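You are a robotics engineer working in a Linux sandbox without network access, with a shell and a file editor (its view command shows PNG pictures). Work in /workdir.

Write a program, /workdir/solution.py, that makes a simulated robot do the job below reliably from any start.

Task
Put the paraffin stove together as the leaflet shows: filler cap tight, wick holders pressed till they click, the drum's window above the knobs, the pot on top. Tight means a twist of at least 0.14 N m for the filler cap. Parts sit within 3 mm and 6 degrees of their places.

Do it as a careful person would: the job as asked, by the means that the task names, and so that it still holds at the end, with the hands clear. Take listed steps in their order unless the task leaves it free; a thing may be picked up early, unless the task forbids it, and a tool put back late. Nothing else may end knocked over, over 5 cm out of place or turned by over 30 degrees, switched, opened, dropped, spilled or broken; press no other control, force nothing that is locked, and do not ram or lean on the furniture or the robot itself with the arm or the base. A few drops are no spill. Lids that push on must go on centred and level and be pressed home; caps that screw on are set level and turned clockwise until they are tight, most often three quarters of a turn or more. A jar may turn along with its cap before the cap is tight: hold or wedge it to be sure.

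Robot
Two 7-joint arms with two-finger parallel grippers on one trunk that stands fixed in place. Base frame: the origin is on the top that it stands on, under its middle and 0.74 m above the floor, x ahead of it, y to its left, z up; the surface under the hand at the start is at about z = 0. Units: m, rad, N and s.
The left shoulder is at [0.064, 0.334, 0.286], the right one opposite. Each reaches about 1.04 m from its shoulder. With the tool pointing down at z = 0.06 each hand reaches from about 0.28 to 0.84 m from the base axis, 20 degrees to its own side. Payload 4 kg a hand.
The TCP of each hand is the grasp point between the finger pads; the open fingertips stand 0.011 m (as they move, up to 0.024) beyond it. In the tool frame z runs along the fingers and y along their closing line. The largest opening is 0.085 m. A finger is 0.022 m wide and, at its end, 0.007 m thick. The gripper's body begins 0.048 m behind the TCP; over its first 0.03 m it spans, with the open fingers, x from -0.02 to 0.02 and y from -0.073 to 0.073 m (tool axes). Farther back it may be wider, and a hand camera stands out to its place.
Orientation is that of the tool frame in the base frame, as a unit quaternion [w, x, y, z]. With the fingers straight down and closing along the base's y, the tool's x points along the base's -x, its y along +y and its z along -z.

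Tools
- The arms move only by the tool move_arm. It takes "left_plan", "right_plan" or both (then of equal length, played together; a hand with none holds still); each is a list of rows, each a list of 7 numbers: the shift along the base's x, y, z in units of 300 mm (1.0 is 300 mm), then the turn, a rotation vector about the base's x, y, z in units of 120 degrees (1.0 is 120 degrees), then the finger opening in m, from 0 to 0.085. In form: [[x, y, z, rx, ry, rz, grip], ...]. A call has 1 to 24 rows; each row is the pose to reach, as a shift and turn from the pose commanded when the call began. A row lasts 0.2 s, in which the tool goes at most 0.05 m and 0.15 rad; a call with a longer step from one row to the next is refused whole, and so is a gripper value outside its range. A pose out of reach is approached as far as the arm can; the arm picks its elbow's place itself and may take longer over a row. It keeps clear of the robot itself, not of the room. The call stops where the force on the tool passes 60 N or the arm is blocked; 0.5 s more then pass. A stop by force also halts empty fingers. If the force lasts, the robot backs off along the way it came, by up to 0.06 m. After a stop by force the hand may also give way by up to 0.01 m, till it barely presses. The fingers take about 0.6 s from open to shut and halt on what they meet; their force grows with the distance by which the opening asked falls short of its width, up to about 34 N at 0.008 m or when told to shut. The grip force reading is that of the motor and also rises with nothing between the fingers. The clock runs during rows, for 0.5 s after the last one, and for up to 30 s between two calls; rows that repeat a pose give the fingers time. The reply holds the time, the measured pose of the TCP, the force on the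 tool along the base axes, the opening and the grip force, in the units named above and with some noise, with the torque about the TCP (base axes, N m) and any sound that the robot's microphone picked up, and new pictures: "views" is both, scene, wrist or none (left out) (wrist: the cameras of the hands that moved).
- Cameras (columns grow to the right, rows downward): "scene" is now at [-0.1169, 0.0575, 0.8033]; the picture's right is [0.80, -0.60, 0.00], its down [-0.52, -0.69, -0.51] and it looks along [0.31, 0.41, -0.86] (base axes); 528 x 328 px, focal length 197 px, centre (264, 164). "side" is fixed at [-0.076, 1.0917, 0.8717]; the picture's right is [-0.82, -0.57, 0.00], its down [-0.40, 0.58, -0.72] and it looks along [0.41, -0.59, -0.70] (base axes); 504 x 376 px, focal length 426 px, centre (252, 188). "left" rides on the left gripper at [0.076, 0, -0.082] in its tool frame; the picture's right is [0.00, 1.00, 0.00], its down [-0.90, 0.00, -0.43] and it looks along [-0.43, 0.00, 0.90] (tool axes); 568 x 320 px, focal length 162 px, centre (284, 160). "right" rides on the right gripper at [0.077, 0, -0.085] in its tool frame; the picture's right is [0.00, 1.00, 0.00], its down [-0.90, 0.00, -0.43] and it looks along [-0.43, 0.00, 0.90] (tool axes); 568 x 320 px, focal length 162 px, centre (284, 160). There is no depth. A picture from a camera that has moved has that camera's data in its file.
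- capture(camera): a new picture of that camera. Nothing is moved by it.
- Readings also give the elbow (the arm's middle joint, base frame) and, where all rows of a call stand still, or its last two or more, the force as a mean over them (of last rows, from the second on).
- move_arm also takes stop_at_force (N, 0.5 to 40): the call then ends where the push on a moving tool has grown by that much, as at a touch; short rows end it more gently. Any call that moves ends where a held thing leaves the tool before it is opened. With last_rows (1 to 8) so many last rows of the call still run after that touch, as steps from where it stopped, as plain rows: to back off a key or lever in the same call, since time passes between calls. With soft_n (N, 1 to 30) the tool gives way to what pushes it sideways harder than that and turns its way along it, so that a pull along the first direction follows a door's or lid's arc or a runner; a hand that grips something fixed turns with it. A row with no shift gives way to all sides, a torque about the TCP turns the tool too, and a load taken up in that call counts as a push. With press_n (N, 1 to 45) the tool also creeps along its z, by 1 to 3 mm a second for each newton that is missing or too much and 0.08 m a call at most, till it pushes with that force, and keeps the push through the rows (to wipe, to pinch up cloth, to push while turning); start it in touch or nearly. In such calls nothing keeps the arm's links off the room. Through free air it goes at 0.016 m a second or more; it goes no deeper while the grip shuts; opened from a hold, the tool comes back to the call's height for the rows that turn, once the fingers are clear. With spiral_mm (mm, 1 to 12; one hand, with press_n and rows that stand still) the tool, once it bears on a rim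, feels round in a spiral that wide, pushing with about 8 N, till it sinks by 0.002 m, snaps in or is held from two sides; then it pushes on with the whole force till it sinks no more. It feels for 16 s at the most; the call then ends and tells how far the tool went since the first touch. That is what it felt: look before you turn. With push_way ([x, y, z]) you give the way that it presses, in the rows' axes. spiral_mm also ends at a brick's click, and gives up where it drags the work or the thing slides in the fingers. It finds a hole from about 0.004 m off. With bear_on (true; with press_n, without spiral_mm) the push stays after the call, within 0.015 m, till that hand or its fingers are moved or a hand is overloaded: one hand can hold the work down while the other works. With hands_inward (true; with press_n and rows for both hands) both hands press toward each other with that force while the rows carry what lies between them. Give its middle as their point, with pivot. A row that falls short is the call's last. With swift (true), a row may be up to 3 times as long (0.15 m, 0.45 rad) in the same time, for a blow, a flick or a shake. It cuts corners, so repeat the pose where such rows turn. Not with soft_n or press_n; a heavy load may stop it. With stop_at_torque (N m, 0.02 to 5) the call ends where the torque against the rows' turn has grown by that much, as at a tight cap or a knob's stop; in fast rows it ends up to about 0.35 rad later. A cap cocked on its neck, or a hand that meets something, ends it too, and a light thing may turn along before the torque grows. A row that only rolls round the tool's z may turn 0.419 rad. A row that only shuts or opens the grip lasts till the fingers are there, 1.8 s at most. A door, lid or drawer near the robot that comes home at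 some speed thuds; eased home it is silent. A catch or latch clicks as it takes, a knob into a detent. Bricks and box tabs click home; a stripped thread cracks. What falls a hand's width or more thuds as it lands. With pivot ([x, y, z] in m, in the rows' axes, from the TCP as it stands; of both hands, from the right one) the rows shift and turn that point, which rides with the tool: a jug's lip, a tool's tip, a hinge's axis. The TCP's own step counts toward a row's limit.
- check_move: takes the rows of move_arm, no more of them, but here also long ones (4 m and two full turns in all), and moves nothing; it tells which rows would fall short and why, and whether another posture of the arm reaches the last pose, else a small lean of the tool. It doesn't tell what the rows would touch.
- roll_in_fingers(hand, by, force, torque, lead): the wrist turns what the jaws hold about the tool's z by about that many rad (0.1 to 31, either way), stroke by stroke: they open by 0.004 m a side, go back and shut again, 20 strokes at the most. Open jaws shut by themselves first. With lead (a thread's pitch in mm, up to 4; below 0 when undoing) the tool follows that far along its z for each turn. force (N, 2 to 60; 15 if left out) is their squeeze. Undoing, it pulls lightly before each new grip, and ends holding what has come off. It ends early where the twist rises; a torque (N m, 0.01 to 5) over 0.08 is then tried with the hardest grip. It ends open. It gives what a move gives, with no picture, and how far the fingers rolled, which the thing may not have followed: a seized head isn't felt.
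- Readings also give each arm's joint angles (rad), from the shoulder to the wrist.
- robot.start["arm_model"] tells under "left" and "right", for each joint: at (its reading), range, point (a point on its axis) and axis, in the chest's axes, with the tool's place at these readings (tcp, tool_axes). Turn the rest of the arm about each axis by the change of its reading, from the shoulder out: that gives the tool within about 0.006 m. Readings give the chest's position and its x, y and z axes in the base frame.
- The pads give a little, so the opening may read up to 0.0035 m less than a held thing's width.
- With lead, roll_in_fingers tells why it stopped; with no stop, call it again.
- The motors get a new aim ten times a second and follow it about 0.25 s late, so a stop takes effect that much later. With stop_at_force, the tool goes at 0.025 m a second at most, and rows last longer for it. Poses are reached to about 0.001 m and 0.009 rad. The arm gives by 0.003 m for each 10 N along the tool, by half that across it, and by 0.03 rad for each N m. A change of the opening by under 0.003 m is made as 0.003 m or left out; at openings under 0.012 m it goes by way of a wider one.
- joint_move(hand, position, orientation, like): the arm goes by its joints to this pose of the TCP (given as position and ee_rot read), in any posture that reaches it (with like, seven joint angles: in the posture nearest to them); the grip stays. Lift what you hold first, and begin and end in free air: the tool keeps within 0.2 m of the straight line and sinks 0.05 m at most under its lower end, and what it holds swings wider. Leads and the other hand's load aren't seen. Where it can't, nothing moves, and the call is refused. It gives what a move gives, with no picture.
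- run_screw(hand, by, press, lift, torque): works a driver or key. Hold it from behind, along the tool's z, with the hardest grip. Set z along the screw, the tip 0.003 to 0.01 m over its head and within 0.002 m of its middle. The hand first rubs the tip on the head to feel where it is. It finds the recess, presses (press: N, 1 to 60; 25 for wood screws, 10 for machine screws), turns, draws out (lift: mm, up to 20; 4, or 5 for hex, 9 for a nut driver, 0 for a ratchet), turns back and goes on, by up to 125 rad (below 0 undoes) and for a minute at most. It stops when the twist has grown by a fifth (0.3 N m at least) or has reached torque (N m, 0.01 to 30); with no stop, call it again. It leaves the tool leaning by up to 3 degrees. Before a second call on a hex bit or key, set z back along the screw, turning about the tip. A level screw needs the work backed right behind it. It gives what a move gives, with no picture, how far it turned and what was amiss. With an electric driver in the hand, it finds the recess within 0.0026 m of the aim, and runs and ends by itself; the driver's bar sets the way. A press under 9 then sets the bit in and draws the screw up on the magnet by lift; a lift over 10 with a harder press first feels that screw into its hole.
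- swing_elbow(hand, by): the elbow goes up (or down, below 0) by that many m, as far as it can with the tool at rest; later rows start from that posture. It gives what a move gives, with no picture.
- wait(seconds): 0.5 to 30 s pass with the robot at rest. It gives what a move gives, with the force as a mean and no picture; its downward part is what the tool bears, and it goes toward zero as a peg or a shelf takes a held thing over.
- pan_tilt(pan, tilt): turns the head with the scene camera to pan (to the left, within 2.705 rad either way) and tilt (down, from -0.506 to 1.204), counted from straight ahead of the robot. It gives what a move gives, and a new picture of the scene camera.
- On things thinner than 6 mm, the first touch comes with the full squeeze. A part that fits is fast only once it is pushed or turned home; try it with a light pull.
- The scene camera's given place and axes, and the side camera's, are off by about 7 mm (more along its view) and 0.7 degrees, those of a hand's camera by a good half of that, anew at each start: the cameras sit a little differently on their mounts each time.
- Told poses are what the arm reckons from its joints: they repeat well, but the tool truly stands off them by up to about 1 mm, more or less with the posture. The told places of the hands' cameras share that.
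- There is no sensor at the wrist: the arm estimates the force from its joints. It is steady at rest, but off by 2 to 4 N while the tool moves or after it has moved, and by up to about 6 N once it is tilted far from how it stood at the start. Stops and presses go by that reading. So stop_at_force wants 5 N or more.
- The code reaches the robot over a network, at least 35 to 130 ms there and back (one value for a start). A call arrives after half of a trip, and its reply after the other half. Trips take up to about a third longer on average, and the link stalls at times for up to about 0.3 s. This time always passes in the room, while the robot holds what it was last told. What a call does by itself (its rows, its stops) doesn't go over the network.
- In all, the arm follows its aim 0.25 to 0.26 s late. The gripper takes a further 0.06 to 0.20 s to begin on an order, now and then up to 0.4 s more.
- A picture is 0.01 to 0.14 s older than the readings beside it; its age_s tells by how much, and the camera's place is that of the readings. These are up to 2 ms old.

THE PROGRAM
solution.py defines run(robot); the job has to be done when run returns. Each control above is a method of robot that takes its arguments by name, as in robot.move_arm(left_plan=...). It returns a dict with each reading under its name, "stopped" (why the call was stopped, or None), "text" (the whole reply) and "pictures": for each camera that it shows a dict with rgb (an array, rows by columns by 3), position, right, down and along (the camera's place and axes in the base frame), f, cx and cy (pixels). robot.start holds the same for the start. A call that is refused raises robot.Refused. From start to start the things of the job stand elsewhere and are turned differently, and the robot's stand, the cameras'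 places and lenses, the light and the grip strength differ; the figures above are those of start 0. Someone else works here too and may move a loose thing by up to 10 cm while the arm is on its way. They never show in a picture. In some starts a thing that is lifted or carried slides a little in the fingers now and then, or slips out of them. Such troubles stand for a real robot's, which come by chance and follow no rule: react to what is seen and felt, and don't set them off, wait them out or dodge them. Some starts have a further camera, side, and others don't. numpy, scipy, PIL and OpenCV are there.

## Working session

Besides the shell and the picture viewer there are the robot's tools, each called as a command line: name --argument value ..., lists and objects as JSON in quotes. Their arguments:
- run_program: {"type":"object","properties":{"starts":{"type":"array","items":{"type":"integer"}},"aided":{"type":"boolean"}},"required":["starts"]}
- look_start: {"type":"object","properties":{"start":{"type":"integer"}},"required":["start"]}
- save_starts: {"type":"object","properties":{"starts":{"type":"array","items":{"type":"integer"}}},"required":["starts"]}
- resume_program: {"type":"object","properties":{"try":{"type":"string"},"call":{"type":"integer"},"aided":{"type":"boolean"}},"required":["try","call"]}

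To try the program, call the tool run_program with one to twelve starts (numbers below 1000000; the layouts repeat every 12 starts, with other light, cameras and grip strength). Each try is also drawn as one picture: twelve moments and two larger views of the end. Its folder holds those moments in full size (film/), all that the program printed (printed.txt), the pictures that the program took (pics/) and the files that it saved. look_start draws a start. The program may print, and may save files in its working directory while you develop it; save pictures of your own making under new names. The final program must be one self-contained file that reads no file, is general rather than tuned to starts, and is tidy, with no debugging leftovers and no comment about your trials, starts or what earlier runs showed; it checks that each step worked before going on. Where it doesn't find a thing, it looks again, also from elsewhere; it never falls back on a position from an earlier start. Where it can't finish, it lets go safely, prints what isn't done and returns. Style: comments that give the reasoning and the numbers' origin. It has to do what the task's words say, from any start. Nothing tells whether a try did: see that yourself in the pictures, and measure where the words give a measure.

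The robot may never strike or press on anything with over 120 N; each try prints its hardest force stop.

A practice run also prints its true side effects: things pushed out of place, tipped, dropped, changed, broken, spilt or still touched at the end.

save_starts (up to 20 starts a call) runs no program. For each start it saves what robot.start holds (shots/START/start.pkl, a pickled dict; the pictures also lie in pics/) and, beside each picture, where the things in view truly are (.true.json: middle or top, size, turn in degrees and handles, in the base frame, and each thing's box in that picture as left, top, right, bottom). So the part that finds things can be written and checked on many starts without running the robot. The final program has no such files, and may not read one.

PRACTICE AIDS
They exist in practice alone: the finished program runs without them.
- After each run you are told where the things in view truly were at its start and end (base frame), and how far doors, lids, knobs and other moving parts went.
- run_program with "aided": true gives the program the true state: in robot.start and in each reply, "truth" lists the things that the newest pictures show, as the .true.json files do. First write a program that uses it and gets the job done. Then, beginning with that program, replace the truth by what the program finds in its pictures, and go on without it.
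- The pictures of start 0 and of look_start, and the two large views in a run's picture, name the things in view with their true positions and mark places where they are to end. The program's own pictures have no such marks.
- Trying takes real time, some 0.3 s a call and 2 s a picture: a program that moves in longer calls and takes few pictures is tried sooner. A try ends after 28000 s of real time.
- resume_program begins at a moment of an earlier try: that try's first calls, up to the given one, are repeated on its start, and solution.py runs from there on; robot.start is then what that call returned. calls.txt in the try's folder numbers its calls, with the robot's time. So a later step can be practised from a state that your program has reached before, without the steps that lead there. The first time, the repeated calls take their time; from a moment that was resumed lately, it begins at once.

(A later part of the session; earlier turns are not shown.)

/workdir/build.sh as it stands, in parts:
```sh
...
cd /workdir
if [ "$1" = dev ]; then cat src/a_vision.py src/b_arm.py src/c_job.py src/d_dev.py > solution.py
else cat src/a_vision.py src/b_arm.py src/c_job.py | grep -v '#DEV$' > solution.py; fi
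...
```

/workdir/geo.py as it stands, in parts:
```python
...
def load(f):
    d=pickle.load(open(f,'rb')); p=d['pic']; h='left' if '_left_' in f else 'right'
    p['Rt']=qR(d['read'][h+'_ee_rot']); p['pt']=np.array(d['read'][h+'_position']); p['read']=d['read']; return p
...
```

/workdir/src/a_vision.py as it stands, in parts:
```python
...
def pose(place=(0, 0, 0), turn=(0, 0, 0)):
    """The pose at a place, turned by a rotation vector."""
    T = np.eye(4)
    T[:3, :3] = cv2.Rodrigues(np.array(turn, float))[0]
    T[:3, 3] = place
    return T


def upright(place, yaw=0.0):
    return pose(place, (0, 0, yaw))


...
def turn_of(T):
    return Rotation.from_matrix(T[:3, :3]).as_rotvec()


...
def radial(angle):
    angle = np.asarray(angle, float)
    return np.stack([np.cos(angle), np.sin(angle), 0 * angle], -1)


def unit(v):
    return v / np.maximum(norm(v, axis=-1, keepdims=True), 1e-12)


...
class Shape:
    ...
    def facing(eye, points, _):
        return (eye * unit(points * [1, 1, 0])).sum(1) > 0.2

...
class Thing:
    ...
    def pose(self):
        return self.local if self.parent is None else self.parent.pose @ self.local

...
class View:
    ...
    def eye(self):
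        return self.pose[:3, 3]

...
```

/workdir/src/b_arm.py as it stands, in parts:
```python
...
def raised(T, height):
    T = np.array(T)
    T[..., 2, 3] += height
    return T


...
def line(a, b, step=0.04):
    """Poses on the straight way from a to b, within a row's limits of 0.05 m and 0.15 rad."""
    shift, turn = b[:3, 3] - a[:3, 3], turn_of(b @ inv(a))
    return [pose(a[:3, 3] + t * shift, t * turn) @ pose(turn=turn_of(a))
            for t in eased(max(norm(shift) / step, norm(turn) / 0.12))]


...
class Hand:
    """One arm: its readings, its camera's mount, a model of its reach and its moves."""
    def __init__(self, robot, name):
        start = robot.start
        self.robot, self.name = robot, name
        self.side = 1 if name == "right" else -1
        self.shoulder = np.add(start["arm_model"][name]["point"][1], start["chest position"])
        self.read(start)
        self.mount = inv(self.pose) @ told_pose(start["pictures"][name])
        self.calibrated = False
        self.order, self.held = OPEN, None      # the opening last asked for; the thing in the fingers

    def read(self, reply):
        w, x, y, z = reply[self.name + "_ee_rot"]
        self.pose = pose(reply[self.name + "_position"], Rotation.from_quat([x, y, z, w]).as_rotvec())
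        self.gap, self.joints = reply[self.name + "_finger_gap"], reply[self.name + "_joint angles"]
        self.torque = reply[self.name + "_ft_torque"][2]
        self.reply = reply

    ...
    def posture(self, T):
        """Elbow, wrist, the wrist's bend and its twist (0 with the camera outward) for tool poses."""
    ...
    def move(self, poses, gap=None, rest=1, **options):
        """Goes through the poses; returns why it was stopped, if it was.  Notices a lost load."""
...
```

```bash
cd /workdir; sed -n 340,660p src/a_vision.py; cat src/d_dev.py; cat lg.sh
```

```text
    """The image's values at pixel positions of any array shape; zero outside."""
    flat = pixels.reshape(-1, 2).astype(np.float32)
    padded = np.resize(flat, (-(-len(flat) // 1024) or 1, 1024, 2))
    values = cv2.remap(image, padded, None, cv2.INTER_LINEAR)
    return values.reshape((-1,) + image.shape[2:])[:len(flat)].reshape(pixels.shape[:-1] + image.shape[2:])


class View:
    """One picture.  That of a hand's camera takes its pose from the tool and the mount."""

    def __init__(self, picture, hand=None):
        self.rgb = cv2.GaussianBlur(np.asarray(picture["rgb"], np.float32), (0, 0), 0.5)
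        self.f, self.centre = picture["f"], np.array([picture["cx"], picture["cy"]]) - 0.5
        self.hand, self.base = hand, told_pose(picture) if hand is None else hand.pose
        self.open = np.zeros(self.rgb.shape[:2], np.float32)      # 1 where the room shows
        self.open[4:-4, 4:-4] = 1
        self.masks = {}
        if hand is not None:
            margin = 0.002 if hand.calibrated else 0.012
            for low, high in finger_boxes(hand.gap):
                corners = grid(*np.array([low - margin, high + margin]).T)
                corners[:, 2] = np.maximum(corners[:, 2], -0.085)   # keeps them ahead of the lens
                outline = cv2.convexHull(self.project(apply(self.base, corners)).astype(np.int32))
                cv2.fillConvexPoly(self.open, outline, 0)

    @property
    def pose(self):
        return self.base if self.hand is None else self.base @ self.hand.mount

    @property
    def eye(self):
        return self.pose[:3, 3]

    def project(self, points):
        seen = apply(inv(self.pose), points)
        pixels = seen[..., :2] / np.maximum(seen[..., 2:], 0.005) * self.f + self.centre
        return np.where(seen[..., 2:] > 0.005, pixels, -1e4)

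    def shows(self, points, things):
        """Which points lie in the picture, behind neither the fingers nor one of the things."""
        seen = sample(self.open, self.project(points)) > 0.99
        for thing in things:
            back = inv(thing.pose)
            seen[seen] = ~thing.shape.hides(apply(back, points[seen]), apply(back, self.eye))
        return seen

    def colour(self, material):
        """1 where the picture has that material's colour."""
        if material not in self.masks:
            r, g, b = cv2.GaussianBlur(self.rgb, (0, 0), 0.6).transpose(2, 0, 1) + 1
            low, high = MATERIALS[material]
            self.masks[material] = cv2.inRange(np.dstack([r / g, b / g, g]), low, high) / np.float32(255) * self.open
        return self.masks[material]


class Edges:
    """The edge points of some things that a view should show, in the base frame."""

    def __init__(self, view, group, things, spacing=2.0):
        rows = []
        for thing in group:
            T = thing.pose
            eye = apply(inv(T), view.eye)
            e = thing.shape.edges(eye, spacing * norm(eye - thing.shape.height * UP) / view.f)
            rows.append(np.hstack([apply(T, e[:, :3]), e[:, 3:6] @ T[:3, :3].T, e[:, 6:9] @ T[:3, :3].T, e[:, 9:]]))
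        rows = np.vstack(rows)
        rows = rows[view.shows(rows[:, :3], things)]
        self.view, self.points, self.contrast = view, rows[:, :3], rows[:, 9:]
        self.pixels = view.project(self.points)
        self.along = unit(view.project(self.points + 1e-4 * rows[:, 3:6]) - self.pixels)
        across = self.along[:, ::-1] * [1, -1]
        outward = view.project(self.points + 1e-4 * rows[:, 6:9]) - self.pixels
        self.across = across * np.sign((outward * across).sum(1, keepdims=True) + 1e-12)

    def strength(self, step):
        """A colour step (inside less outside; edge points first) in the sense expected."""
        contrast = self.contrast.reshape((len(step),) + (1,) * (step.ndim - 2) + (3,))
        return np.where(contrast.any(-1), (step * contrast).sum(-1), norm(step, axis=-1))

    def score(self, motions):
        """For each motion of the things, how many points then lie on a fitting edge."""
        moved = np.einsum("mij,nj->nmi", motions[:, :3, :3], self.points) + motions[:, :3, 3]
        pixels = self.view.project(moved)
        across, along = (sample(self.view.rgb, pixels - d[:, None]) - sample(self.view.rgb, pixels + d[:, None])
                         for d in (self.across, self.along))
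        fits = np.clip((self.strength(across) - norm(along, axis=-1)) / 30, 0, 1)
        return (fits * sample(self.view.open, pixels)).sum(0)

    def match(self, reach):
        """For each point, how many pixels outward the picture's edge lies, and how strong it is."""
        t = span(reach + 1, 0.5)
        line = self.pixels[:, None] + self.across[:, None] * t[:, None]
        profile = sum(sample(self.view.rgb, line + k * self.along[:, None]) for k in (-1, 0, 1)) / 3
        g, t = self.strength(profile[:, :-2] - profile[:, 2:]), t[2:-2]
        a, b, c = g[:, :-2], g[:, 1:-1], g[:, 2:]
        rank = np.where((b >= a) & (b > c), b * np.exp(-(t / reach) ** 2), 0)
        best = np.arange(len(g)), rank.argmax(1)
        a, b, c = a[best], b[best], c[best]
        return t[best[1]] + 0.25 * (a - c) / np.minimum(a - 2 * b + c, -1e-6), np.where(rank[best] > 0, b, 0)


def riders(thing, things):
    """The thing and what rides on it, but for the burners once the drum keeps them in the dark."""
    group = [t for t in things if t.parent is thing]
    dark = ("wick holder", "flame cap") if any(t.kind == "drum" for t in group) else ()
    return [thing] + [t for t in group if t.kind not in dark]


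def search(thing, things, views, moves, frame=None):
    """Applies the small move (shift and turn in a frame, or its own) that fits best; returns its score."""
    frame = thing.pose if frame is None else frame
    motions = frame @ np.array([pose(m[:3], m[3:]) for m in moves]) @ inv(frame)
    score = np.zeros(len(moves))
    for view in views:
        edges = Edges(view, riders(thing, things), things, spacing=4.0)
        if len(edges.points):
            score += edges.score(motions)
    thing.pose = motions[score.argmax()] @ thing.pose
    return score.max()


def fit(thing, things, views, slack, hand=None, reaches=(3, 2, 1.5, 1.5)):
    """Moves the thing, with what rides on it, till its edges lie on those in the views.

    slack: how far it is expected to be off, as shift and turn in its own frame (0: fixed).
    With a hand, the mount of that hand's camera is fitted too.
    """
    sigma = np.r_[slack, [0.008] * 3 + [0.012] * 3 if hand else [0] * 6]
    free = np.flatnonzero(sigma)
    first, mount, x = thing.pose, hand and hand.mount, np.zeros(12)

    def put(x):
        thing.pose = first @ pose(x[:3], x[3:6])
        if hand:
            hand.mount = mount @ pose(x[6:9], x[9:])

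    for reach in reaches:
        found = [e for e in (Edges(v, riders(thing, things), things) for v in views) if len(e.points)]
        if not found:
            break
        own = [apply(inv(thing.pose), e.points) for e in found]
        offset, strength = np.hstack([e.match(reach) for e in found])

        def shifts(x):
            put(x)
            return np.hstack([((e.view.project(apply(thing.pose, p)) - e.pixels) * e.across).sum(1)
                              for e, p in zip(found, own)])

        J = np.array([shifts(x + 1e-5 * np.eye(12)[i]) / 1e-5 for i in free]).T
        step = np.zeros(len(free))
        for _ in range(6):      # Gauss-Newton with Cauchy weights, so that wrong matches count little
            w = np.clip((strength - 4) / 20, 0, 1) / (1 + ((offset - J @ step) / (0.3 * reach)) ** 2)
            step = np.linalg.solve(J.T * w @ J + np.diag(sigma[free] ** -2.0),
                                   J.T * w @ offset - x[free] / sigma[free] ** 2)
        x[free] += step
        put(x)


def support(group, things, views):
    """The share of the group's visible edge points that lie on an edge; few points count less."""
    good = total = 0
    for view in views:
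        edges = Edges(view, group, things)
        if len(edges.points):
            offset, strength = edges.match(2.5)
            good, total = good + np.sum((np.abs(offset) < 0.9) & (strength > 7)), total + len(offset)
    return good / max(total, 40)


def share(material, points, things, views):
    """The share of the points in sight that have the material's colour (None if none is in sight)."""
    values = []
    for view in views:
        values += list(sample(view.colour(material), view.project(points[view.shows(points, things)])))
    return np.mean(values) if values else None


def ring_votes(thing, things, views, near, reach, cell=0.002):
    """Places within reach of `near` where the upright thing's rings show, the likeliest first.

    Each picture is laid flat at a ring's height; there, edges vote for the
    middles that they run round.
    """
    axis = span(reach + 0.08, cell)
    plane = (grid(axis, axis, [0.0]) + [near[0], near[1], thing.place[2]]).reshape(len(axis), len(axis), 3)
    rings = {}
    for rider in riders(thing, things):
        for x, y, r, z, _ in rider.shape.rings:
            centre = apply(inv(thing.pose) @ rider.pose, np.array([x, y, z]))
            if norm(centre[:2]) < 0.004 and z > 0:
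                rings.setdefault(centre[2], []).append(r)
    votes, seen = 0, 0.3
    for z, radii in rings.items():
        x, y = np.meshgrid(*[span(max(radii) + cell, cell)] * 2, indexing="ij")
        band = sum(np.maximum(1 - np.abs(np.hypot(x, y) - r) / cell, 0) / r for r in radii)
        band, angle = (band / band.sum()).astype(np.float32), 2 * np.arctan2(y, x).astype(np.float32)
        for view in views:
            pixels = view.project(plane + z * UP)
            flat, shown = sample(view.rgb, pixels), sample(view.open, pixels)
            gx, gy = cv2.Sobel(flat, -1, 0, 1), cv2.Sobel(flat, -1, 1, 0)
            xx, yy, xy = ((a * b) @ np.ones(3, np.float32) for a, b in ((gx, gx), (gy, gy), (gx, gy)))
            weight = shown / (xx + yy + 60 ** 2)
            votes = votes + (cv2.filter2D((xx - yy) * weight, -1, band * np.cos(angle))
                             + cv2.filter2D(2 * xy * weight, -1, band * np.sin(angle)))
            seen = seen + cv2.filter2D(shown, -1, band)
    votes = votes / seen * (norm(plane[..., :2] - near[:2], axis=-1) < reach)
    peaks = (votes == cv2.dilate(votes, np.ones((9, 9)))) & (votes > 0.12)
    return plane[peaks][np.argsort(-votes[peaks])]


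def overlaps(thing, things):
    """Whether the thing's middle lies where another thing stands."""
    middle = apply(thing.pose, thing.shape.height / 2 * UP) * [1, 1, 0]
    for other in things:
        if other is not thing and other.parent is None:
            solids = other.shape.solids
            feet = apply(other.pose, np.c_[solids[:, :2], solids[:, 4:].mean(1)]) * [1, 1, 0]
            if (norm(feet - middle, axis=1) < solids[:, 3] + 0.008).any():
                return True
    return False


def plausible(thing, things, views, least=0.45):
    """Whether the views show the thing where it is thought to be, by its edges and its colour."""
    material, r, z = MARKS[thing.kind]
    points = apply(thing.pose, r * radial(np.arange(24) * np.pi / 12) + (z + 0.001) * UP)
    colour = share(material, points, things, views) if material else None
    return (colour is None or colour > 0.35) and support(riders(thing, things), things, views) > least


def read_window(drum, things, views):
    """Turns the drum's model to where its window shows as a dark patch on the wall; tells if it does.

    If it doesn't, the window is supposed in the middle of the wall's unseen part.
    """
    angles = rad(np.arange(0, 360, 2))
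    outward = radial(angles) @ drum.pose[:3, :3].T
    dark, seen = np.zeros(180), np.zeros(180)
    for view in views:
        # Each spot is compared with the bare wall above it, which has the same light.
        points = [apply(drum.pose, 0.0705 * radial(angles) + z * UP) for z in (0.084, 0.042, 0.049, 0.056)]
        wall, *greens = sample(view.rgb, view.project(np.array(points)))[..., 1] + 1
        for spots, green in zip(points[1:], greens):
            shown = view.shows(spots, things) & view.shows(points[0], things)
            shown &= (unit(view.eye - spots) * outward).sum(1) > 0.2
            dark, seen = dark + shown * np.clip((0.85 - green / wall) / 0.2, 0, 1), seen + shown
    # The panes span 34 degrees; cream wall has to show beside them.
    apart = np.abs(wrap(angles[:, None] - angles))
    template = (apart < rad(15)) / 15 - ((apart > rad(23)) & (apart < rad(35))) / 12
    score = template @ ((2 * dark - seen) / np.maximum(seen, 1))
    found = score.max() > 1.2
    if not found:
        score = np.cos(apart) @ (seen == 0)
    drum.pose = drum.pose @ upright((0, 0, 0), angles[score.argmax()] + np.pi / 2)
    if found:
        fit(drum, things, views, [0.002, 0.002, 0, 0, 0, 0.05])
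    return found


def settle(thing, things, views, turn=0.0, sink=0.0):
    """Fits a standing thing that is up to 0.01 m, and up to `turn`, off its supposed pose."""
    step = 0.9 * min(norm(v.eye - thing.place) for v in views) / views[0].f      # about a pixel
    shifts = grid(*[span(0.01, max(step, 0.001))] * 2, [0], [0], [0], [0])
    search(thing, things, views, shifts)
    if turn and thing.kind in ("tank", "grate"):
        first, options = thing.pose, []
        for yaw in span(turn, rad(20)):     # which edges show, and how they run, changes with the turn
            thing.pose = first @ upright((0, 0, 0), yaw)
            score = search(thing, things, views, grid(*[[0]] * 5, span(min(turn, rad(10.5)), rad(1.5))))
            options.append((score, thing.pose))
        thing.pose = best_of(options)[1]
        search(thing, things, views, shifts)
    fit(thing, things, views, [0.004, 0.004, sink, 0, 0, 0.03 * (thing.kind in PERIOD)])


def stand(thing, things, views):
    """Sets a free thing on the tray's floor or on the table, whichever shows round it; tells if one does."""
    ring = thing.place * [1, 1, 0] + (thing.shape.radius + 0.01) * radial(np.arange(36) * np.pi / 18)
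    tray, table = (share(m, ring, things, views) or 0 for m in ("tray", "table"))
    thing.pose = upright([*thing.place[:2], 0.0 if table > tray else TRAY_FLOOR], yaw_of(thing.pose))
    return tray + table > 0.3


def find(thing, things, views, near, reach, sink=0.0):
    """Looks for an upright thing within reach of a place.  Leaves its pose as it was if it fails."""
    before = thing.pose
    thing.pose = upright([*before[:2, 3], 0.0 if thing.kind == "tank" else TRAY_FLOOR], yaw_of(before))
    for place in ring_votes(thing, things, views, near, reach)[:15]:
        thing.pose = upright(place, yaw_of(before))
        if overlaps(thing, things) or thing.kind != "tank" and not stand(thing, things, views):
            continue
        settle(thing, things, views, PERIOD.get(thing.kind, 0) / 2, sink)
        if plausible(thing, things, views) and not overlaps(thing, things):
            return True
    thing.pose = before
    return False


def follow(thing, things, views):
    """Measures a standing thing anew; tells if it still shows.  It is moved by 0.1 m at most."""
    before, kept = thing.pose, support(riders(thing, things), things, views)
    fit(thing, things, views, [0.0015, 0.0015, 0, 0, 0, 0.01 * (thing.kind in PERIOD)])
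    if plausible(thing, things, views, max(0.65, kept - 0.1)):
        return True
    settle(thing, things, views, rad(4))
    if plausible(thing, things, views, max(0.45, kept + 0.15)):
        return True
    thing.pose = before     # a poor view is no reason to change a good measure
    return plausible(thing, things, views, 0.33) or find(thing, things, views, thing.place, 0.13)


def colour_peaks(material, height, size, views, count):
    """The middles of the largest patches of a material, of about that size, on a level plane."""
    x, y = np.arange(-0.3, 1.2, 0.01), np.arange(-1.1, 1.1, 0.01)
    plane = grid(x, y, [height]).reshape(len(x), len(y), 3)
    hits = sum(sample(v.colour(material), v.project(plane)) for v in views)
    seen = sum(sample(v.open, v.project(plane)) for v in views)
    cover = cv2.GaussianBlur(hits / (seen + 0.5), (0, 0), size / 0.03)
    peaks = (cover == cv2.dilate(cover, np.ones((25, 25)))) & (cover > 0.1)
    return plane[peaks][np.argsort(-cover[peaks])][:count]


# ---------------------------------------------------------------- DEV ONLY
import pickle, time, os
DEV = dict(t=0, truth=[], n=0, ims=[], t0=time.time(), calls=0)
np.set_printoptions(suppress=True, linewidth=200, legacy="1.25")
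def log(*a, quiet=False):
    s = "%6.1f c%d " % (DEV["t"], DEV["calls"]) + " ".join(map(str, a))
    open("log.txt", "a").write(("~" if quiet else " ") + s + "\n")
class Spy:
    def __init__(s, r): s.r, s.start, s.Refused = r, r.start, r.Refused
    def __getattr__(s, name):
        def f(**k):
            DEV["calls"] += 1
            rep = getattr(s.r, name)(**k)
            DEV["t"] = rep.get("time", DEV["t"])
            open("replies.txt", "a").write("== c%d %s %s\n%s\n" % (DEV["calls"], name, {a: b for a, b in k.items() if "plan" not in a}, rep["text"]))
            if rep.get("truth"): DEV["truth"] = rep["truth"]
            if rep.get("heard"): log("HEARD", rep["heard"], quiet="press_n" in k and rep["heard"] in ("snap", ["snap"]))
            if name == "check_move" and "in reach" not in rep["text"]: log("CHECK", rep["text"][:300].replace("\n", "; "))
            return rep
        return f
def log_move(h, goal, options):
    r = h.reply; e = 1000 * (h.pose - goal)[:3, 3]
    odd = bool(r["stopped"]) and not options or (not options and norm(e) > 3)
    log("move", h.name[0], np.round(h.pose[:3, 3], 3), "err", np.round(e, 1), "F", r[h.name + "_contact_force"], "gap", h.gap, "q", np.round(h.joints, 1), "tw %.1f" % h.posture(h.pose)[3], options or "", (r["stopped"] or "")[:150], quiet=not odd)
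def truth_error(t):
    c = apply(t.pose, np.array([0.033, -0.0066, 0.039]) if t.kind == "tank" else t.shape.height / 2 * UP)
    L = [x for x in DEV["truth"] if x["name"].endswith(t.kind)]
    if not L: return ""
    x = min(L, key=lambda x: norm(c - x["centre"]))
    DEV["x"] = x
    return "T%s" % np.round(1000 * (c - x["centre"]), 1) + (" yaw %.1f" % np.degrees(wrap(yaw_of(t.pose) - rad(x["yaw"]), PERIOD[t.kind])) if t.kind in PERIOD else "") + (" tilt %s" % x["tilt"] if x["tilt"] else "")
def truth_size(t):
    if not truth_error(t): return 0
    c = apply(t.pose, np.array([0.033, -0.0066, 0.039]) if t.kind == "tank" else t.shape.height / 2 * UP)
    return max(1000 * norm(c - DEV["x"]["centre"]), DEV["x"]["tilt"] / 1.5)
def truth_local(t):
    return "L%s" % np.round(1000 * apply(inv(t.parent.pose), np.array(DEV["x"]["centre"])), 1) if truth_error(t) else ""
def truth_yaw(t):
    return "yaw %s z %s" % (DEV["x"]["yaw"], DEV["x"]["foot_top_z"][0]) if truth_error(t) else ""
def show(view, group, things, tag):
    DEV["n"] += 1; s = 2
    im = cv2.resize(np.clip(255 * (view.rgb / 255) ** 0.85, 0, 255).astype(np.uint8)[:, :, ::-1], None, fx=s, fy=s, interpolation=cv2.INTER_CUBIC)
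    e = Edges(view, group, things, spacing=3)
    if len(e.points):
        o, g = e.match(2.5)
        for u, a, b in zip(e.pixels, o, g):
            cv2.circle(im, tuple(np.round(((u + 0.5) * s - 0.5) * 16).astype(int)), 12, (0, 0, 255) if abs(a) < 0.9 and b > 7 else (255, 0, 255), -1, cv2.LINE_AA, 4)
    os.makedirs("o", exist_ok=True)
    name = "o/%03d_%s" % (DEV["n"], tag.replace(" ", ""))
    cv2.imwrite(name + ".jpg", im); log("pic", name, quiet=True)
    pickle.dump(dict(rgb=view.rgb.astype(np.float16), f=view.f, centre=view.centre, base=view.base, mount=view.hand.mount, open=view.open > 0.5, gap=view.hand.gap,
        things=[(t.kind, t.pose, "hand" if isinstance(t.parent, Hand) else t.parent and "tank", t in group) for t in things], truth=DEV["truth"]), open(name + ".pkl", "wb"))
def show_map(job):
    h = job.room.heights; im = cv2.applyColorMap((h / 0.3 * 255).astype(np.uint8), cv2.COLORMAP_VIRIDIS); im = cv2.resize(im, None, fx=3, fy=3, interpolation=0)
    for t in job.things:
        for x, y, _, r, _, _ in t.shape.solids:
            p = (apply(t.pose, np.array([x, y, 0])) - job.room.CORNER) / 0.01 * 3; cv2.circle(im, (int(p[1]), int(p[0])), int(r * 300), (0, 0, 255), 1)
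    cv2.imwrite("map.png", im[::-1, ::-1])
def dev_end(job):
    log("END real %.0f s, cpu %.0f s" % (time.time() - DEV["t0"], time.process_time()))
#!/bin/bash
# lg.sh run-number [grep -v pattern]
f=$(ls -d /workdir/runs/*_start$1 | tail -1)/log.txt
grep -v '^~' $f | grep -vE "${2:-XXXX}" | sed -E 's/ +/ /g; s/\[ /[/g; s/ \]/]/g; s/\[-?0\. -?0\. -?0\.\] \[-?0\. -?0\. -?0\.\]/same/' | cut -c1-170
```

View /workdir/start0/pics/000_side.png

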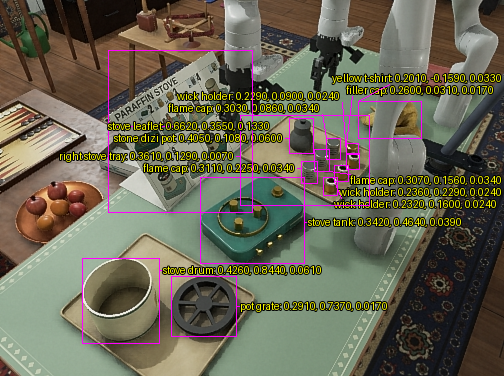

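```bash
cd /workdir; ls; ls runs | tail -20; ./lg.sh 7 | tail -30; echo; ./lg.sh 4 | tail -30; nproc
```

```text
__pycache__
build.sh
dv.py
g_tank.py
geo.py
lg.sh
lib0.py
mont.py
pics
runs
shots
solution.py
src
start0
t1.py
t2.py
t_cal.py
t_find.py
t_hand.py
t_ik.py
t_plan.py
t_shape.py
t_shape2.py
t_stat.py
v
002_start7
003_start7
004_start7
005_start0
006_start0
007_start0
008_start0
009_start0
010_start1
011_start1
012_start1
013_start1
013_start2
014_start2
015_start10
015_start11
015_start3
015_start4
015_start5
015_start7
 40.7 c16 mount [0.0799 -0.0037 -0.0904] 0.89
 40.7 c16 trays [[0.37, 0.36], [0.35, -0.31], [-0.3, -0.02]]
 59.4 c24 found wick holder [0.182 -0.363 0.006] 0.78 T[-1.6 1.4 0.]
 59.4 c24 found filler cap [0.212 -0.424 0.006] 0.9 T[-2.9 0.2 -0.5]
 67.2 c27 track wick holder [0.193 -0.225 0.006] moved [-0.3 -2.3] 0.83 T[-0.7 -0.4 0.]
 71.9 c31 other flame cap [-0. -1.5] T[-0.1 -1.3 -0.9]
 78.9 c35 move r [0.227 -0.11 0.14] err [-43.9 -168.8 -0.6] F [-0.6, 2.7, 3.5] gap 0.032 q [3.1 -1. 1.6 2. 0.7 1.4 -1.3] tw -0.2 
 78.9 c36 TROUBLE the right hand did not get where it was sent (it fell short) T[-0.7 -0.7 -0.6]
 79.8 c37 move r [0.229 -0.108 0.14] err [-42.2 -167.3 -0.6] F [1.3, 1.7, 1.6] gap 0.032 q [3.1 -1.1 1.6 2. 0.8 1.4 -1.3] tw -0.2 
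 79.8 c38 TROUBLE the right hand did not get where it was sent (it fell short) T[-1. -1.1 -0.6]
 80.7 c39 move r [0.23 -0.106 0.141] err [-40.8 -165.6 0.3] F [1.8, 2.7, 0.8] gap 0.032 q [3.1 -1.1 1.6 2. 0.8 1.4 -1.3] tw -0.2 
 80.7 c40 TROUBLE the right hand did not get where it was sent (it fell short) T[-0.6 -0.5 -0.7]
 81.7 c41 move r [0.231 -0.105 0.141] err [-39.8 -163.9 0.1] F [-0.3, 3.1, 2.4] gap 0.032 q [3.1 -1. 1.6 2. 0.8 1.4 -1.3] tw -0.3 
 81.7 c42 TROUBLE the right hand did not get where it was sent (it fell short) T[-0.5 -0.6 0.1] tilt 1
 82.6 c43 move r [0.232 -0.104 0.141] err [-38.3 -162.7 0.] F [0.6, 3.0, 0.3] gap 0.032 q [3.1 -1.1 1.6 2. 0.8 1.4 -1.3] tw -0.3 
 82.6 c44 TROUBLE the right hand did not get where it was sent (it fell short) T[-1. -0.4 -0.] tilt 1
 88.2 c45 END real 68 s, cpu 14 s

 505.7 c300 inspect drum [0.2 -0.1] turn 123.2 0.87 T[-0.1 0. 0.] yaw 0.1
 505.7 c301 TROUBLE the drum sits 0.2 mm and 123 degrees off its seat T[-0.1 0. 0.] yaw 0.1
 526.4 c313 move r [0.518 -0.07 0.243] err [2.6 2.1 -0.9] F [-1.3, 1.6, -2.2] gap 0.0024 q [1.1 1.2 2. 1.3 1.8 -2. -3.1] tw -0.8 
 526.4 c314 TROUBLE the right hand did not get where it was sent (it fell short) T[0.7 0.6 0.7] yaw 0.1
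 527.6 c316 TROUBLE the right hand did not get where it was sent (it fell short) T[0.8 0.7 -0.] yaw 0.1
 528.9 c317 move r [0.515 -0.075 0.242] err [-0.7 -2.9 -2.] F [0.0, 0.8, -2.1] gap 0.0024 q [1.1 1.3 2. 1.4 1.8 -2. -3.1] tw -0.8 
 528.9 c319 CHECK right hand would fall short: row 1 (row 1: joint 6, 7 at its end (1 is at the shoulder); short by 0.033 m and 0.035 rad; another posture of the arm reac
 530.1 c320 move r [0.515 -0.076 0.242] err [-1.6 -3.8 -1.8] F [0.1, 0.6, -2.4] gap 0.0024 q [1.1 1.2 2. 1.4 1.8 -2. -3.1] tw -0.8 
 530.1 c322 CHECK right hand would fall short: row 1 (row 1: joint 6, 7 at its end (1 is at the shoulder); short by 0.022 m and 0.017 rad; another posture of the arm reac
 530.1 c322 put 8.1 twist -0.9
 531.4 c323 move r [0.514 -0.077 0.242] err [-2.7 -4.6 -2.2] F [-0.1, 0.0, -1.8] gap 0.0024 q [1.1 1.3 2. 1.4 1.8 -2.1 -3.1] tw -0.8 
 531.4 c325 CHECK right hand would fall short: row 1 (row 1: joint 6, 7 at its end (1 is at the shoulder); short by 0.022 m and 0.017 rad; another posture of the arm reac
 531.4 c325 put 12.0 twist -0.9
 532.6 c326 move r [0.513 -0.078 0.242] err [-3.4 -5.8 -2.3] F [-0.1, -0.4, -1.9] gap 0.0024 q [1.1 1.3 2. 1.4 1.8 -2.1 -3.1] tw -0.8 
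 532.6 c328 CHECK right hand would fall short: row 1 (row 1: joint 6, 7 at its end (1 is at the shoulder); short by 0.033 m and 0.035 rad; another posture of the arm reac
 532.6 c328 put 16.0 twist -0.9
 533.9 c329 move r [0.513 -0.079 0.242] err [-3.9 -6.2 -2.6] F [-0.4, 0.8, -2.2] gap 0.0024 q [1.1 1.3 2. 1.4 1.8 -2. -3.1] tw -0.8 
 533.9 c331 CHECK right hand would fall short: row 1 (row 1: joint 6, 7 at its end (1 is at the shoulder); short by 0.033 m and 0.035 rad; another posture of the arm reac
 533.9 c331 put 20.0 twist -0.9
 534.9 c332 move r [0.513 -0.079 0.242] err [-3.8 -6.5 -2.7] F [-0.4, 0.7, -2.2] gap 0.0024 q [1.1 1.3 2. 1.4 1.8 -2. -3.1] tw -0.8 
 534.9 c334 CHECK right hand would fall short: row 1 (row 1: joint 6, 7 at its end (1 is at the shoulder); short by 0.033 m and 0.035 rad; another posture of the arm reac
 534.9 c334 put 24.0 twist -0.9
 535.9 c335 move r [0.512 -0.08 0.242] err [-4.1 -8. -2.6] F [-0.2, 1.5, -2.9] gap 0.0024 q [1.1 1.3 2. 1.4 1.8 -2. -3.1] tw -0.8 
 535.9 c337 CHECK right hand would fall short: row 1 (row 1: joint 6, 7 at its end (1 is at the shoulder); short by 0.033 m and 0.035 rad; another posture of the arm reac
 535.9 c337 put 128.0 twist -0.9
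 535.9 c338 TROUBLE the drum can't be seated as it is held T[0.3 0.5 0.9] yaw -0.0 tilt 1
 535.9 c338 put 128.0 twist -0.9
 535.9 c339 TROUBLE the drum can't be seated as it is held T[0.3 0.5 0.9] yaw -0.0 tilt 1
 535.9 c339 route right 8.0 (0.41, 0, 0.01, 1.2, -0.74)
 537.9 c340 move r [0.512 -0.081 0.253] err [268.8 504.8 -157.2] F [1.0, 1.0, -1.9] gap 0.0852 q [1.1 1.2 2. 1.4 1.8 -2.1 -3.1] tw -0.8 
2
```

```bash
cd /workdir; grep ' move ' runs/015_start7/log.txt | head -36 | sed -E 's/err.* q /q /; s/ +/ /g' | cut -c1-110; cat t_ik.py | head -60; python3 -c "
import pickle
s=pickle.load(open('shots/0/start.pkl','rb'))
import pprint; pprint.pprint(s['arm_model'],width=200)"
```

```text
~ 6.2 c1 move l [0.309 0.395 0.364] q [ 0.1 -0.2 0.3 1.8 0. 1.5 0.6] tw -0.7 
~ 9.6 c2 move l [0.229 0.62 0.36 ] q [-0.4 0. 0.7 1.7 -0. 1.5 0.1] tw -0.0 
~ 14.2 c3 move r [ 0.227 -0.621 0.36 ] q [-0.2 0.1 1. 1.7 -0. 1.5 0.1] tw 0.0 
~ 23.2 c6 move r [ 0.242 -0.09 0.261] q [ 0.6 -0.1 -0.3 2.1 -0. 0.9 -0. ] tw -0.1 
~ 27.7 c8 move r [ 0.299 -0.048 0.235] q [ 0.5 0.2 -0.3 1.9 -0.1 1. 1.6] tw 1.6 
~ 30.4 c10 move r [ 0.296 -0.034 0.124] q [ 0.6 0.4 -0.2 2. -0.1 0.7 1.6] tw 1.7 
~ 36.8 c12 move r [0.19 0.031 0.136] q [ 1.6 0.4 0.5 2. -0.3 0.8 -1.1] tw -1.5 
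~ 37.9 c13 move r [0.186 0.034 0.136] q [ 1.7 0.4 0.6 2. -0.3 0.8 -1.3] tw -1.6 
~ 40.7 c15 move r [0.198 0.029 0.246] q [ 1.7 0.3 0.7 1.8 -0.2 1.1 -1.3] tw -1.6 
~ 44.6 c17 move r [0.303 0.315 0.196] q [ 1.4 0.9 0.4 0.8 -0.2 1.3 -0.6] tw -0.8 
~ 48.0 c19 move r [0.39 0.281 0.197] q [ 1. 0.9 0.1 0.7 -0.2 1.3 0.8] tw 0.7 
~ 55.6 c21 move r [ 0.277 -0.274 0.197] q [ 1.2 -0.2 0.7 2.4 0.4 0.8 -1.3] tw -1.1 
~ 59.4 c23 move r [ 0.292 -0.366 0.196] q [ 1.5 -0.8 1.1 2.4 0.7 1.1 -0.1] tw 1.2 
~ 67.2 c25 move r [ 0.196 -0.221 0.104] q [ 2.9 -0.6 2. 2.4 0.6 0.9 -0.8] tw -0.1 
~ 69.0 c28 move r [ 0.197 -0.223 0.074] q [ 3. -0.7 2.1 2.4 0.7 0.8 -0.9] tw -0.0 
~ 71.9 c30 move r [ 0.197 -0.224 0.039] q [ 3.1 -0.8 2.3 2.4 0.8 0.7 -1. ] tw -0.0 {'stop_at_force': 12} 
~ 73.9 c32 move r [ 0.197 -0.224 0.039] q [ 3.1 -0.8 2.3 2.4 0.8 0.7 -1. ] tw -0.0 
~ 75.7 c34 move r [ 0.197 -0.223 0.103] q [ 2.9 -0.6 2. 2.4 0.6 0.9 -0.8] tw -0.1 
 78.9 c35 move r [ 0.227 -0.11 0.14 ] q [ 3.1 -1. 1.6 2. 0.7 1.4 -1.3] tw -0.2 
 79.8 c37 move r [ 0.229 -0.108 0.14 ] q [ 3.1 -1.1 1.6 2. 0.8 1.4 -1.3] tw -0.2 
 80.7 c39 move r [ 0.23 -0.106 0.141] q [ 3.1 -1.1 1.6 2. 0.8 1.4 -1.3] tw -0.2 
 81.7 c41 move r [ 0.231 -0.105 0.141] q [ 3.1 -1. 1.6 2. 0.8 1.4 -1.3] tw -0.3 
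 82.6 c43 move r [ 0.232 -0.104 0.141] q [ 3.1 -1.1 1.6 2. 0.8 1.4 -1.3] tw -0.3 
~ 88.2 c45 move r [ 0.226 -0.621 0.36 ] q [ 1.1 -0.8 1.1 1.7 0.7 1.8 -0.9] tw 0.0 
from lib0 import *
import pickle
for s in (0,7):
  st=pickle.load(open(f'shots/{s}/start.pkl','rb'))
  for h in('left','right'):
    k=Kin(st,h);S=np.array([0.064,0.334 if h=='left' else -0.334,0.286])
    print(s,h,st[h+'_position'],st[h+'_joint angles'],st[h+'_ee_rot'])
    for az,yaw,pitch in((0,0,0),(30,0,0),(0,-60,0),(0,-90,-20)):
        p=S+0.45*np.array([np.cos(np.radians(az)),np.sin(np.radians(az)),0]);p[2]=0.1
        q,e=k.ik(p,tool(yaw,pitch),[np.radians(az),0.4,0,1.6,0,1.1,1.0]); print('   ',az,yaw,pitch,np.round(q,2),round(e,4))
{'left': {'at': [0.84509, 0.35605, 1.54706, 1.764, -0.36268, 1.38073, -2.36894],
          'axis': [[0.0, 0.0, -1.0], [0.748, 0.6637, 0.0], [0.2314, -0.2608, 0.9373], [-0.6041, 0.7166, 0.3485], [0.7039, 0.6849, -0.188], [-0.6974, 0.7167, 0.0], [0.0006, 0.0006, -1.0]],
          'point': [[0.06, 0.33, -0.1283], [0.064, 0.3336, 0.0], [0.1175, 0.2829, 0.1972], [0.17, 0.2235, 0.3922], [0.3206, 0.3617, 0.3508], [0.3953, 0.4341, 0.3308], [0.3955, 0.4341, 0.1634]],
          'range': [[-3.05433, 3.05433], [-2.19911, 2.19911], [-3.05433, 3.05433], [0.03491, 2.53073], [-3.05433, 3.05433], [-2.04204, 2.04204], [-3.05433, 3.05433]],
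          'slides': [False, False, False, False, False, False, False],
          'tcp': [0.3956, 0.4342, 0.0213],
          'tool_axes': [[-1.0, 0.0009, -0.0006], [0.0009, 1.0, 0.0006], [0.0006, 0.0006, -1.0]]},
 'right': {'at': [0.89256, 0.50999, -0.01204, 1.39993, 0.00646, 1.2315, 2.23489],
           'axis': [[0.0, 0.0, 1.0], [-0.7787, 0.6274, 0.0], [-0.3063, -0.3802, -0.8727], [-0.7853, 0.6191, 0.0059], [-0.5823, -0.7417, 0.3327], [-0.7866, 0.6174, -0.0003], [-0.0002, 0.0001, 1.0]],
           'point': [[0.06, -0.33, -0.1283], [0.0642, -0.3334, 0.0], [0.1336, -0.2574, 0.1836], [0.193, -0.1735, 0.3673], [0.3094, -0.0149, 0.298], [0.3709, 0.0638, 0.2627], [0.3708, 0.0639, 0.0953]],
           'range': [[-3.05433, 3.05433], [-2.19911, 2.19911], [-3.05433, 3.05433], [0.03491, 2.53073], [-3.05433, 3.05433], [-2.04204, 2.04204], [-3.05433, 3.05433]],
           'slides': [False, False, False, False, False, False, False],
           'tcp': [0.3709, 0.0638, -0.0468],
           'tool_axes': [[-1.0, 0.0014, -0.0002], [0.0014, 1.0, -0.0001], [0.0002, -0.0001, -1.0]]}}
```

```bash
cd /workdir; cat > t_fk.py <<'EOF'
import sys; sys.path.insert(0,'.')
exec(open('src/a_vision.py').read()); exec(open('src/b_arm.py').read())
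import pickle
st=pickle.load(open('shots/0/start.pkl','rb'))
class R: start=st
def forward(h, q):
    m=st['arm_model'][h.name]
    T=np.eye(4)
    for a,p,d in zip(m['axis'],m['point'],np.subtract(q,m['at'])):
        T=T@pose(p,d*unit(np.array(a)))@pose(np.negative(p))
    T0=pose(m['tcp']); T0[:3,:3]=np.array(m['tool_axes']).T
    return pose(st['chest position'])@T@T0
def ideal(self,T):
    y, z = T[..., :3, 1], T[..., :3, 2]
    elbow,wrist,bend,twist=self.posture(T)
    upper,fore=unit(elbow-self.shoulder),unit(wrist-elbow)
    v=wrist-self.shoulder
    az=np.arctan2(v[1],v[0]); level=radial(az+np.pi/2)
    hinge=unit(np.cross(fore,z))
    roll=np.arctan2(np.cross(level,hinge)@fore, level@hinge)
    return np.array([self.side*az,np.arctan2(upper@radial(az),upper[2]),0,np.arccos(upper@fore),roll,bend,self.side*twist])
np.set_printoptions(precision=3,suppress=True)
for n in ('left','right'):
    h=Hand(R,n)
    print(forward(h,h.joints)-h.pose)
    for q in ([0.3,0.5,0,1.6,0.4,1.0,0.5],[-0.5,-0.2,0,2.2,-0.7,0.6,-2.0]):
        print(n,np.array(q),ideal(h,forward(h,q)))
EOF
python3 t_fk.py; ls runs/015_start7; sed -n 20,40p runs/015_start7/calls.txt | cut -c1-120
```

```text
[[ 0.     0.    -0.    -0.001]
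 [ 0.    -0.    -0.001 -0.   ]
 [ 0.    -0.001 -0.    -0.   ]
 [ 0.     0.     0.     0.   ]]
left [0.3 0.5 0.  1.6 0.4 1.  0.5] [0.312 0.494 0.    1.611 0.401 0.999 0.508]
left [-0.5 -0.2  0.   2.2 -0.7  0.6 -2. ] [-0.487 -0.214  0.     2.209 -0.688  0.596 -2.103]
[[-0.    -0.001  0.     0.   ]
 [-0.001  0.    -0.001 -0.001]
 [-0.    -0.001  0.     0.   ]
 [ 0.     0.     0.     0.   ]]
right [0.3 0.5 0.  1.6 0.4 1.  0.5] [ 0.313  0.493  0.     1.613 -0.402  0.999  0.508]
right [-0.5 -0.2  0.   2.2 -0.7  0.6 -2. ] [-0.488 -0.214  0.     2.21   0.689  0.597 -2.102]
calls.txt
film
film.png
log.txt
map.png
o
pics
printed.txt
replies.txt
solution.py
20 48.1 s capture
21 55.6 s move_arm
22 55.6 s capture
23 59.4 s move_arm
24 59.5 s capture
25 67.2 s move_arm
26 67.2 s check_move
27 67.3 s capture
28 69.0 s move_arm
29 69.0 s capture
30 71.9 s move_arm
31 72.0 s capture
32 73.9 s move_arm
33 73.9 s capture
34 75.7 s move_arm
35 78.9 s move_arm
36 78.9 s capture
37 79.8 s move_arm
38 79.9 s capture
39 80.7 s move_arm
40 80.8 s capture
```

```bash
cd /workdir; cp solution.py /tmp/sol_dev_backup.py; cat src/a_vision.py src/b_arm.py > solution.py; cat >> solution.py <<'EOF'

def log(*a, **k): pass
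def log_move(*a): pass
def ideal(self,T):
    z = T[..., :3, 2]
    elbow,wrist,bend,twist=self.posture(T)
    upper,fore=unit(elbow-self.shoulder),unit(wrist-elbow)
    v=wrist-self.shoulder
    az=np.arctan2(v[1],v[0]); level=radial(az+np.pi/2)
    hinge=unit(np.cross(fore,z))
    roll=np.arctan2(np.cross(level,hinge)@fore, level@hinge)
    return np.array([self.side*az,np.arctan2(upper@radial(az),upper[2]),0,np.arccos(upper@fore),-self.side*roll,bend,self.side*twist])
def run(robot):
    np.set_printoptions(precision=2,suppress=True)
    h=Hand.__new__(Hand); h.robot=robot; h.name='right'; h.side=1; h.shoulder=np.array([0.0642,-0.3334,0.286]); h.read(robot.start); h.order=0.0; h.held=None
    def jm(T, like=None):
        t=h.reply['time']; q0=np.array(h.joints)
        like = ideal(h,T) if like is None else like
        x,y,z,w=Rotation.from_matrix(T[:3,:3]).as_quat()
        try:
            r=robot.joint_move(hand='right',position=T[:3,3].tolist(),orientation=[w,x,y,z],like=like.tolist())
        except robot.Refused as e:
            print('refused',e); return
        h.read(r)
        print('jm dt %.1f'%(r['time']-t),'dq %.2f'%np.abs(q0-h.joints).max(),'like',like,'got',np.array(h.joints),'err',1000*(h.pose-T)[:3,3],h.gap,r['stopped'])
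        return r
    print(np.array(h.joints), h.pose[:3,3])
    T0=h.pose
    r=jm(raised(T0,0.15)); print(r['text'])
    h.move(line(h.pose,T0)); print('rows', np.array(h.joints), ideal(h,h.pose))
    h.move(line(h.pose,raised(T0,0.1))); print('rows', np.array(h.joints), ideal(h,h.pose))
    A=upright(h.pose[:3,3],2.0)@pose(turn=turn_of(h.pose))
    h.move(line(h.pose,A)); print('rows', np.array(h.joints), ideal(h,h.pose))
    t=h.reply['time']; h.read(robot.swing_elbow(hand='right',by=0.3)); print('swing',h.reply['time']-t,np.array(h.joints),1000*(h.pose-A)[:3,3]); print(h.reply['text'][:200])
    B=upright(h.pose[:3,3],-3.0)@pose(turn=turn_of(h.pose))
    h.move(line(h.pose,B)); print('rows', np.array(h.joints), ideal(h,h.pose))
    jm(h.pose)
    jm(h.pose)
    jm(pose((0.5,-0.5,0.35))@facing(2.0,0))
    jm(pose((0.3,-0.1,0.35))@facing(4.0,-0.3))
    jm(pose((0.7,-0.3,0.35))@facing(3.0,-0.3))
    jm(pose((0.3,-0.3,0.35))@facing(3.0,0))
EOF
```

```text
(no output)
```

resume_program --try "015_start7" --call 34

```text
start 7: the program crashed; ended at 76 s after 1 calls; force stops 0; side effects: stove wick0 is still touched; picture: runs/016_start7/film.png
truly, at the start (base frame, m): stove tank middle [0.242, 0.008, 0.039], turned -63.0 degrees; flame cap middle [0.269, -0.23, 0.034], turned -94.0 degrees; flame cap middle [0.264, -0.3, 0.034], turned -94.0 degrees; flame cap middle [0.259, -0.369, 0.034], turned -94.0 degrees; stove drum middle [0.351, 0.409, 0.061], turned -36.0 degrees; pot grate middle [0.221, 0.295, 0.017], turned -86.0 degrees; stone dizi pot middle [0.361, -0.349, 0.06], turned -94.0 degrees; wick holder middle [0.194, -0.225, 0.024], turned -94.0 degrees; wick holder middle [0.189, -0.294, 0.024], turned -94.0 degrees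; wick holder middle [0.184, -0.364, 0.024], turned -94.0 degrees; filler cap middle [0.215, -0.424, 0.017], turned -94.0 degrees; stove leaflet middle [0.624, -0.072, 0.133], turned -90.0 degrees; right stove tray middle [0.317, -0.327, 0.007], turned -94.0 degrees; yellow t-shirt middle [0.151, -0.609, 0.033], its own corners (two of the hem, then the upper outer ends) [[0.087, -0.604, 0.001], [0.125, -0.614, 0.001], [0.176, -0.702, 0.001], [0.101, -0.53, 0.001]], the middle of its top edge [0.248, -0.625, 0.002], 22% lying open
truly, at the end (base frame, m): stove tank middle [0.242, 0.008, 0.039], turned -63.0 degrees; flame cap middle [0.269, -0.23, 0.034], turned -94.0 degrees; flame cap middle [0.264, -0.3, 0.034], turned -94.0 degrees; flame cap middle [0.259, -0.369, 0.034], turned -94.0 degrees; stove drum middle [0.351, 0.409, 0.061], turned -36.0 degrees; pot grate middle [0.221, 0.295, 0.017], turned -86.0 degrees; stone dizi pot middle [0.361, -0.349, 0.06], turned -94.0 degrees; wick holder middle [0.194, -0.225, 0.089], turned -94.0 degrees; wick holder middle [0.189, -0.294, 0.024], turned -94.0 degrees; wick holder middle [0.184, -0.364, 0.024], turned -94.0 degrees; filler cap middle [0.215, -0.424, 0.017], turned -94.0 degrees; right stove tray middle [0.317, -0.327, 0.007], turned -94.0 degrees; yellow t-shirt middle [0.151, -0.609, 0.033], its own corners (two of the hem, then the upper outer ends) [[0.087, -0.604, 0.001], [0.125, -0.614, 0.001], [0.176, -0.702, 0.001], [0.101, -0.53, 0.001]], the middle of its top edge [0.248, -0.625, 0.002], 22% lying open; stove leaflet middle [0.624, -0.072, 0.133], turned -90.0 degrees
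[ 2.88 -0.64  2.    2.38  0.58  0.93 -0.82] [ 0.2  -0.22  0.1 ]
refused it found no way there; nothing moved
Traceback (most recent call last):
  File "solution.py", line 977, in run
    r=jm(raised(T0,0.15)); print(r['text'])
                                 ~^^^^^^^^
TypeError: 'NoneType' object is not subscriptable
```

```bash
cd /workdir; python3 - <<'EOF'
s=open('solution.py').read()
i=s.index("    print(np.array(h.joints), h.pose[:3,3])")
s=s[:i]+'''
    def rows(T):
        h.move(line(h.pose,T)); print('rows', np.array(h.joints), ideal(h,h.pose), 'err',1000*(h.pose-T)[:3,3], 'elbow drop %.3f'%(h.posture(h.pose)[0][2]-h.reply['right_elbow'][2]))
    def swing():
        A=h.pose
        t=h.reply['time']
        try: h.read(robot.swing_elbow(hand='right',by=0.3))
        except robot.Refused as e: print('swing refused',e); return
        print('swing %.1f'%(h.reply['time']-t),np.array(h.joints),ideal(h,h.pose),1000*(h.pose-A)[:3,3],h.reply['stopped']); print('   ',h.reply['text'][:150].replace('\\n','; '))
    print(np.array(h.joints), h.pose[:3,3])
    T0=h.pose
    jm(T0)
    swing()
    jm(T0)
    rows(raised(T0,0.15))
    jm(h.pose)
    swing()
    jm(h.pose)
    rows(raised(T0,0.25))
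    jm(h.pose)
    rows(T0)
    rows(raised(T0,0.1))
    rows(upright(h.pose[:3,3],2.0)@pose(turn=turn_of(h.pose)))
    swing()
    rows(upright(h.pose[:3,3],-3.0)@pose(turn=turn_of(h.pose)))
    jm(h.pose)
    jm(h.pose)
    jm(pose((0.5,-0.5,0.35))@facing(2.0,0))
    jm(pose((0.3,-0.1,0.35))@facing(4.0,-0.3))
    jm(pose((0.7,-0.3,0.35))@facing(3.0,-0.3))
    jm(pose((0.3,-0.3,0.35))@facing(3.0,0))
'''
open('solution.py','w').write(s)
EOF
```

```text
(no output)
```

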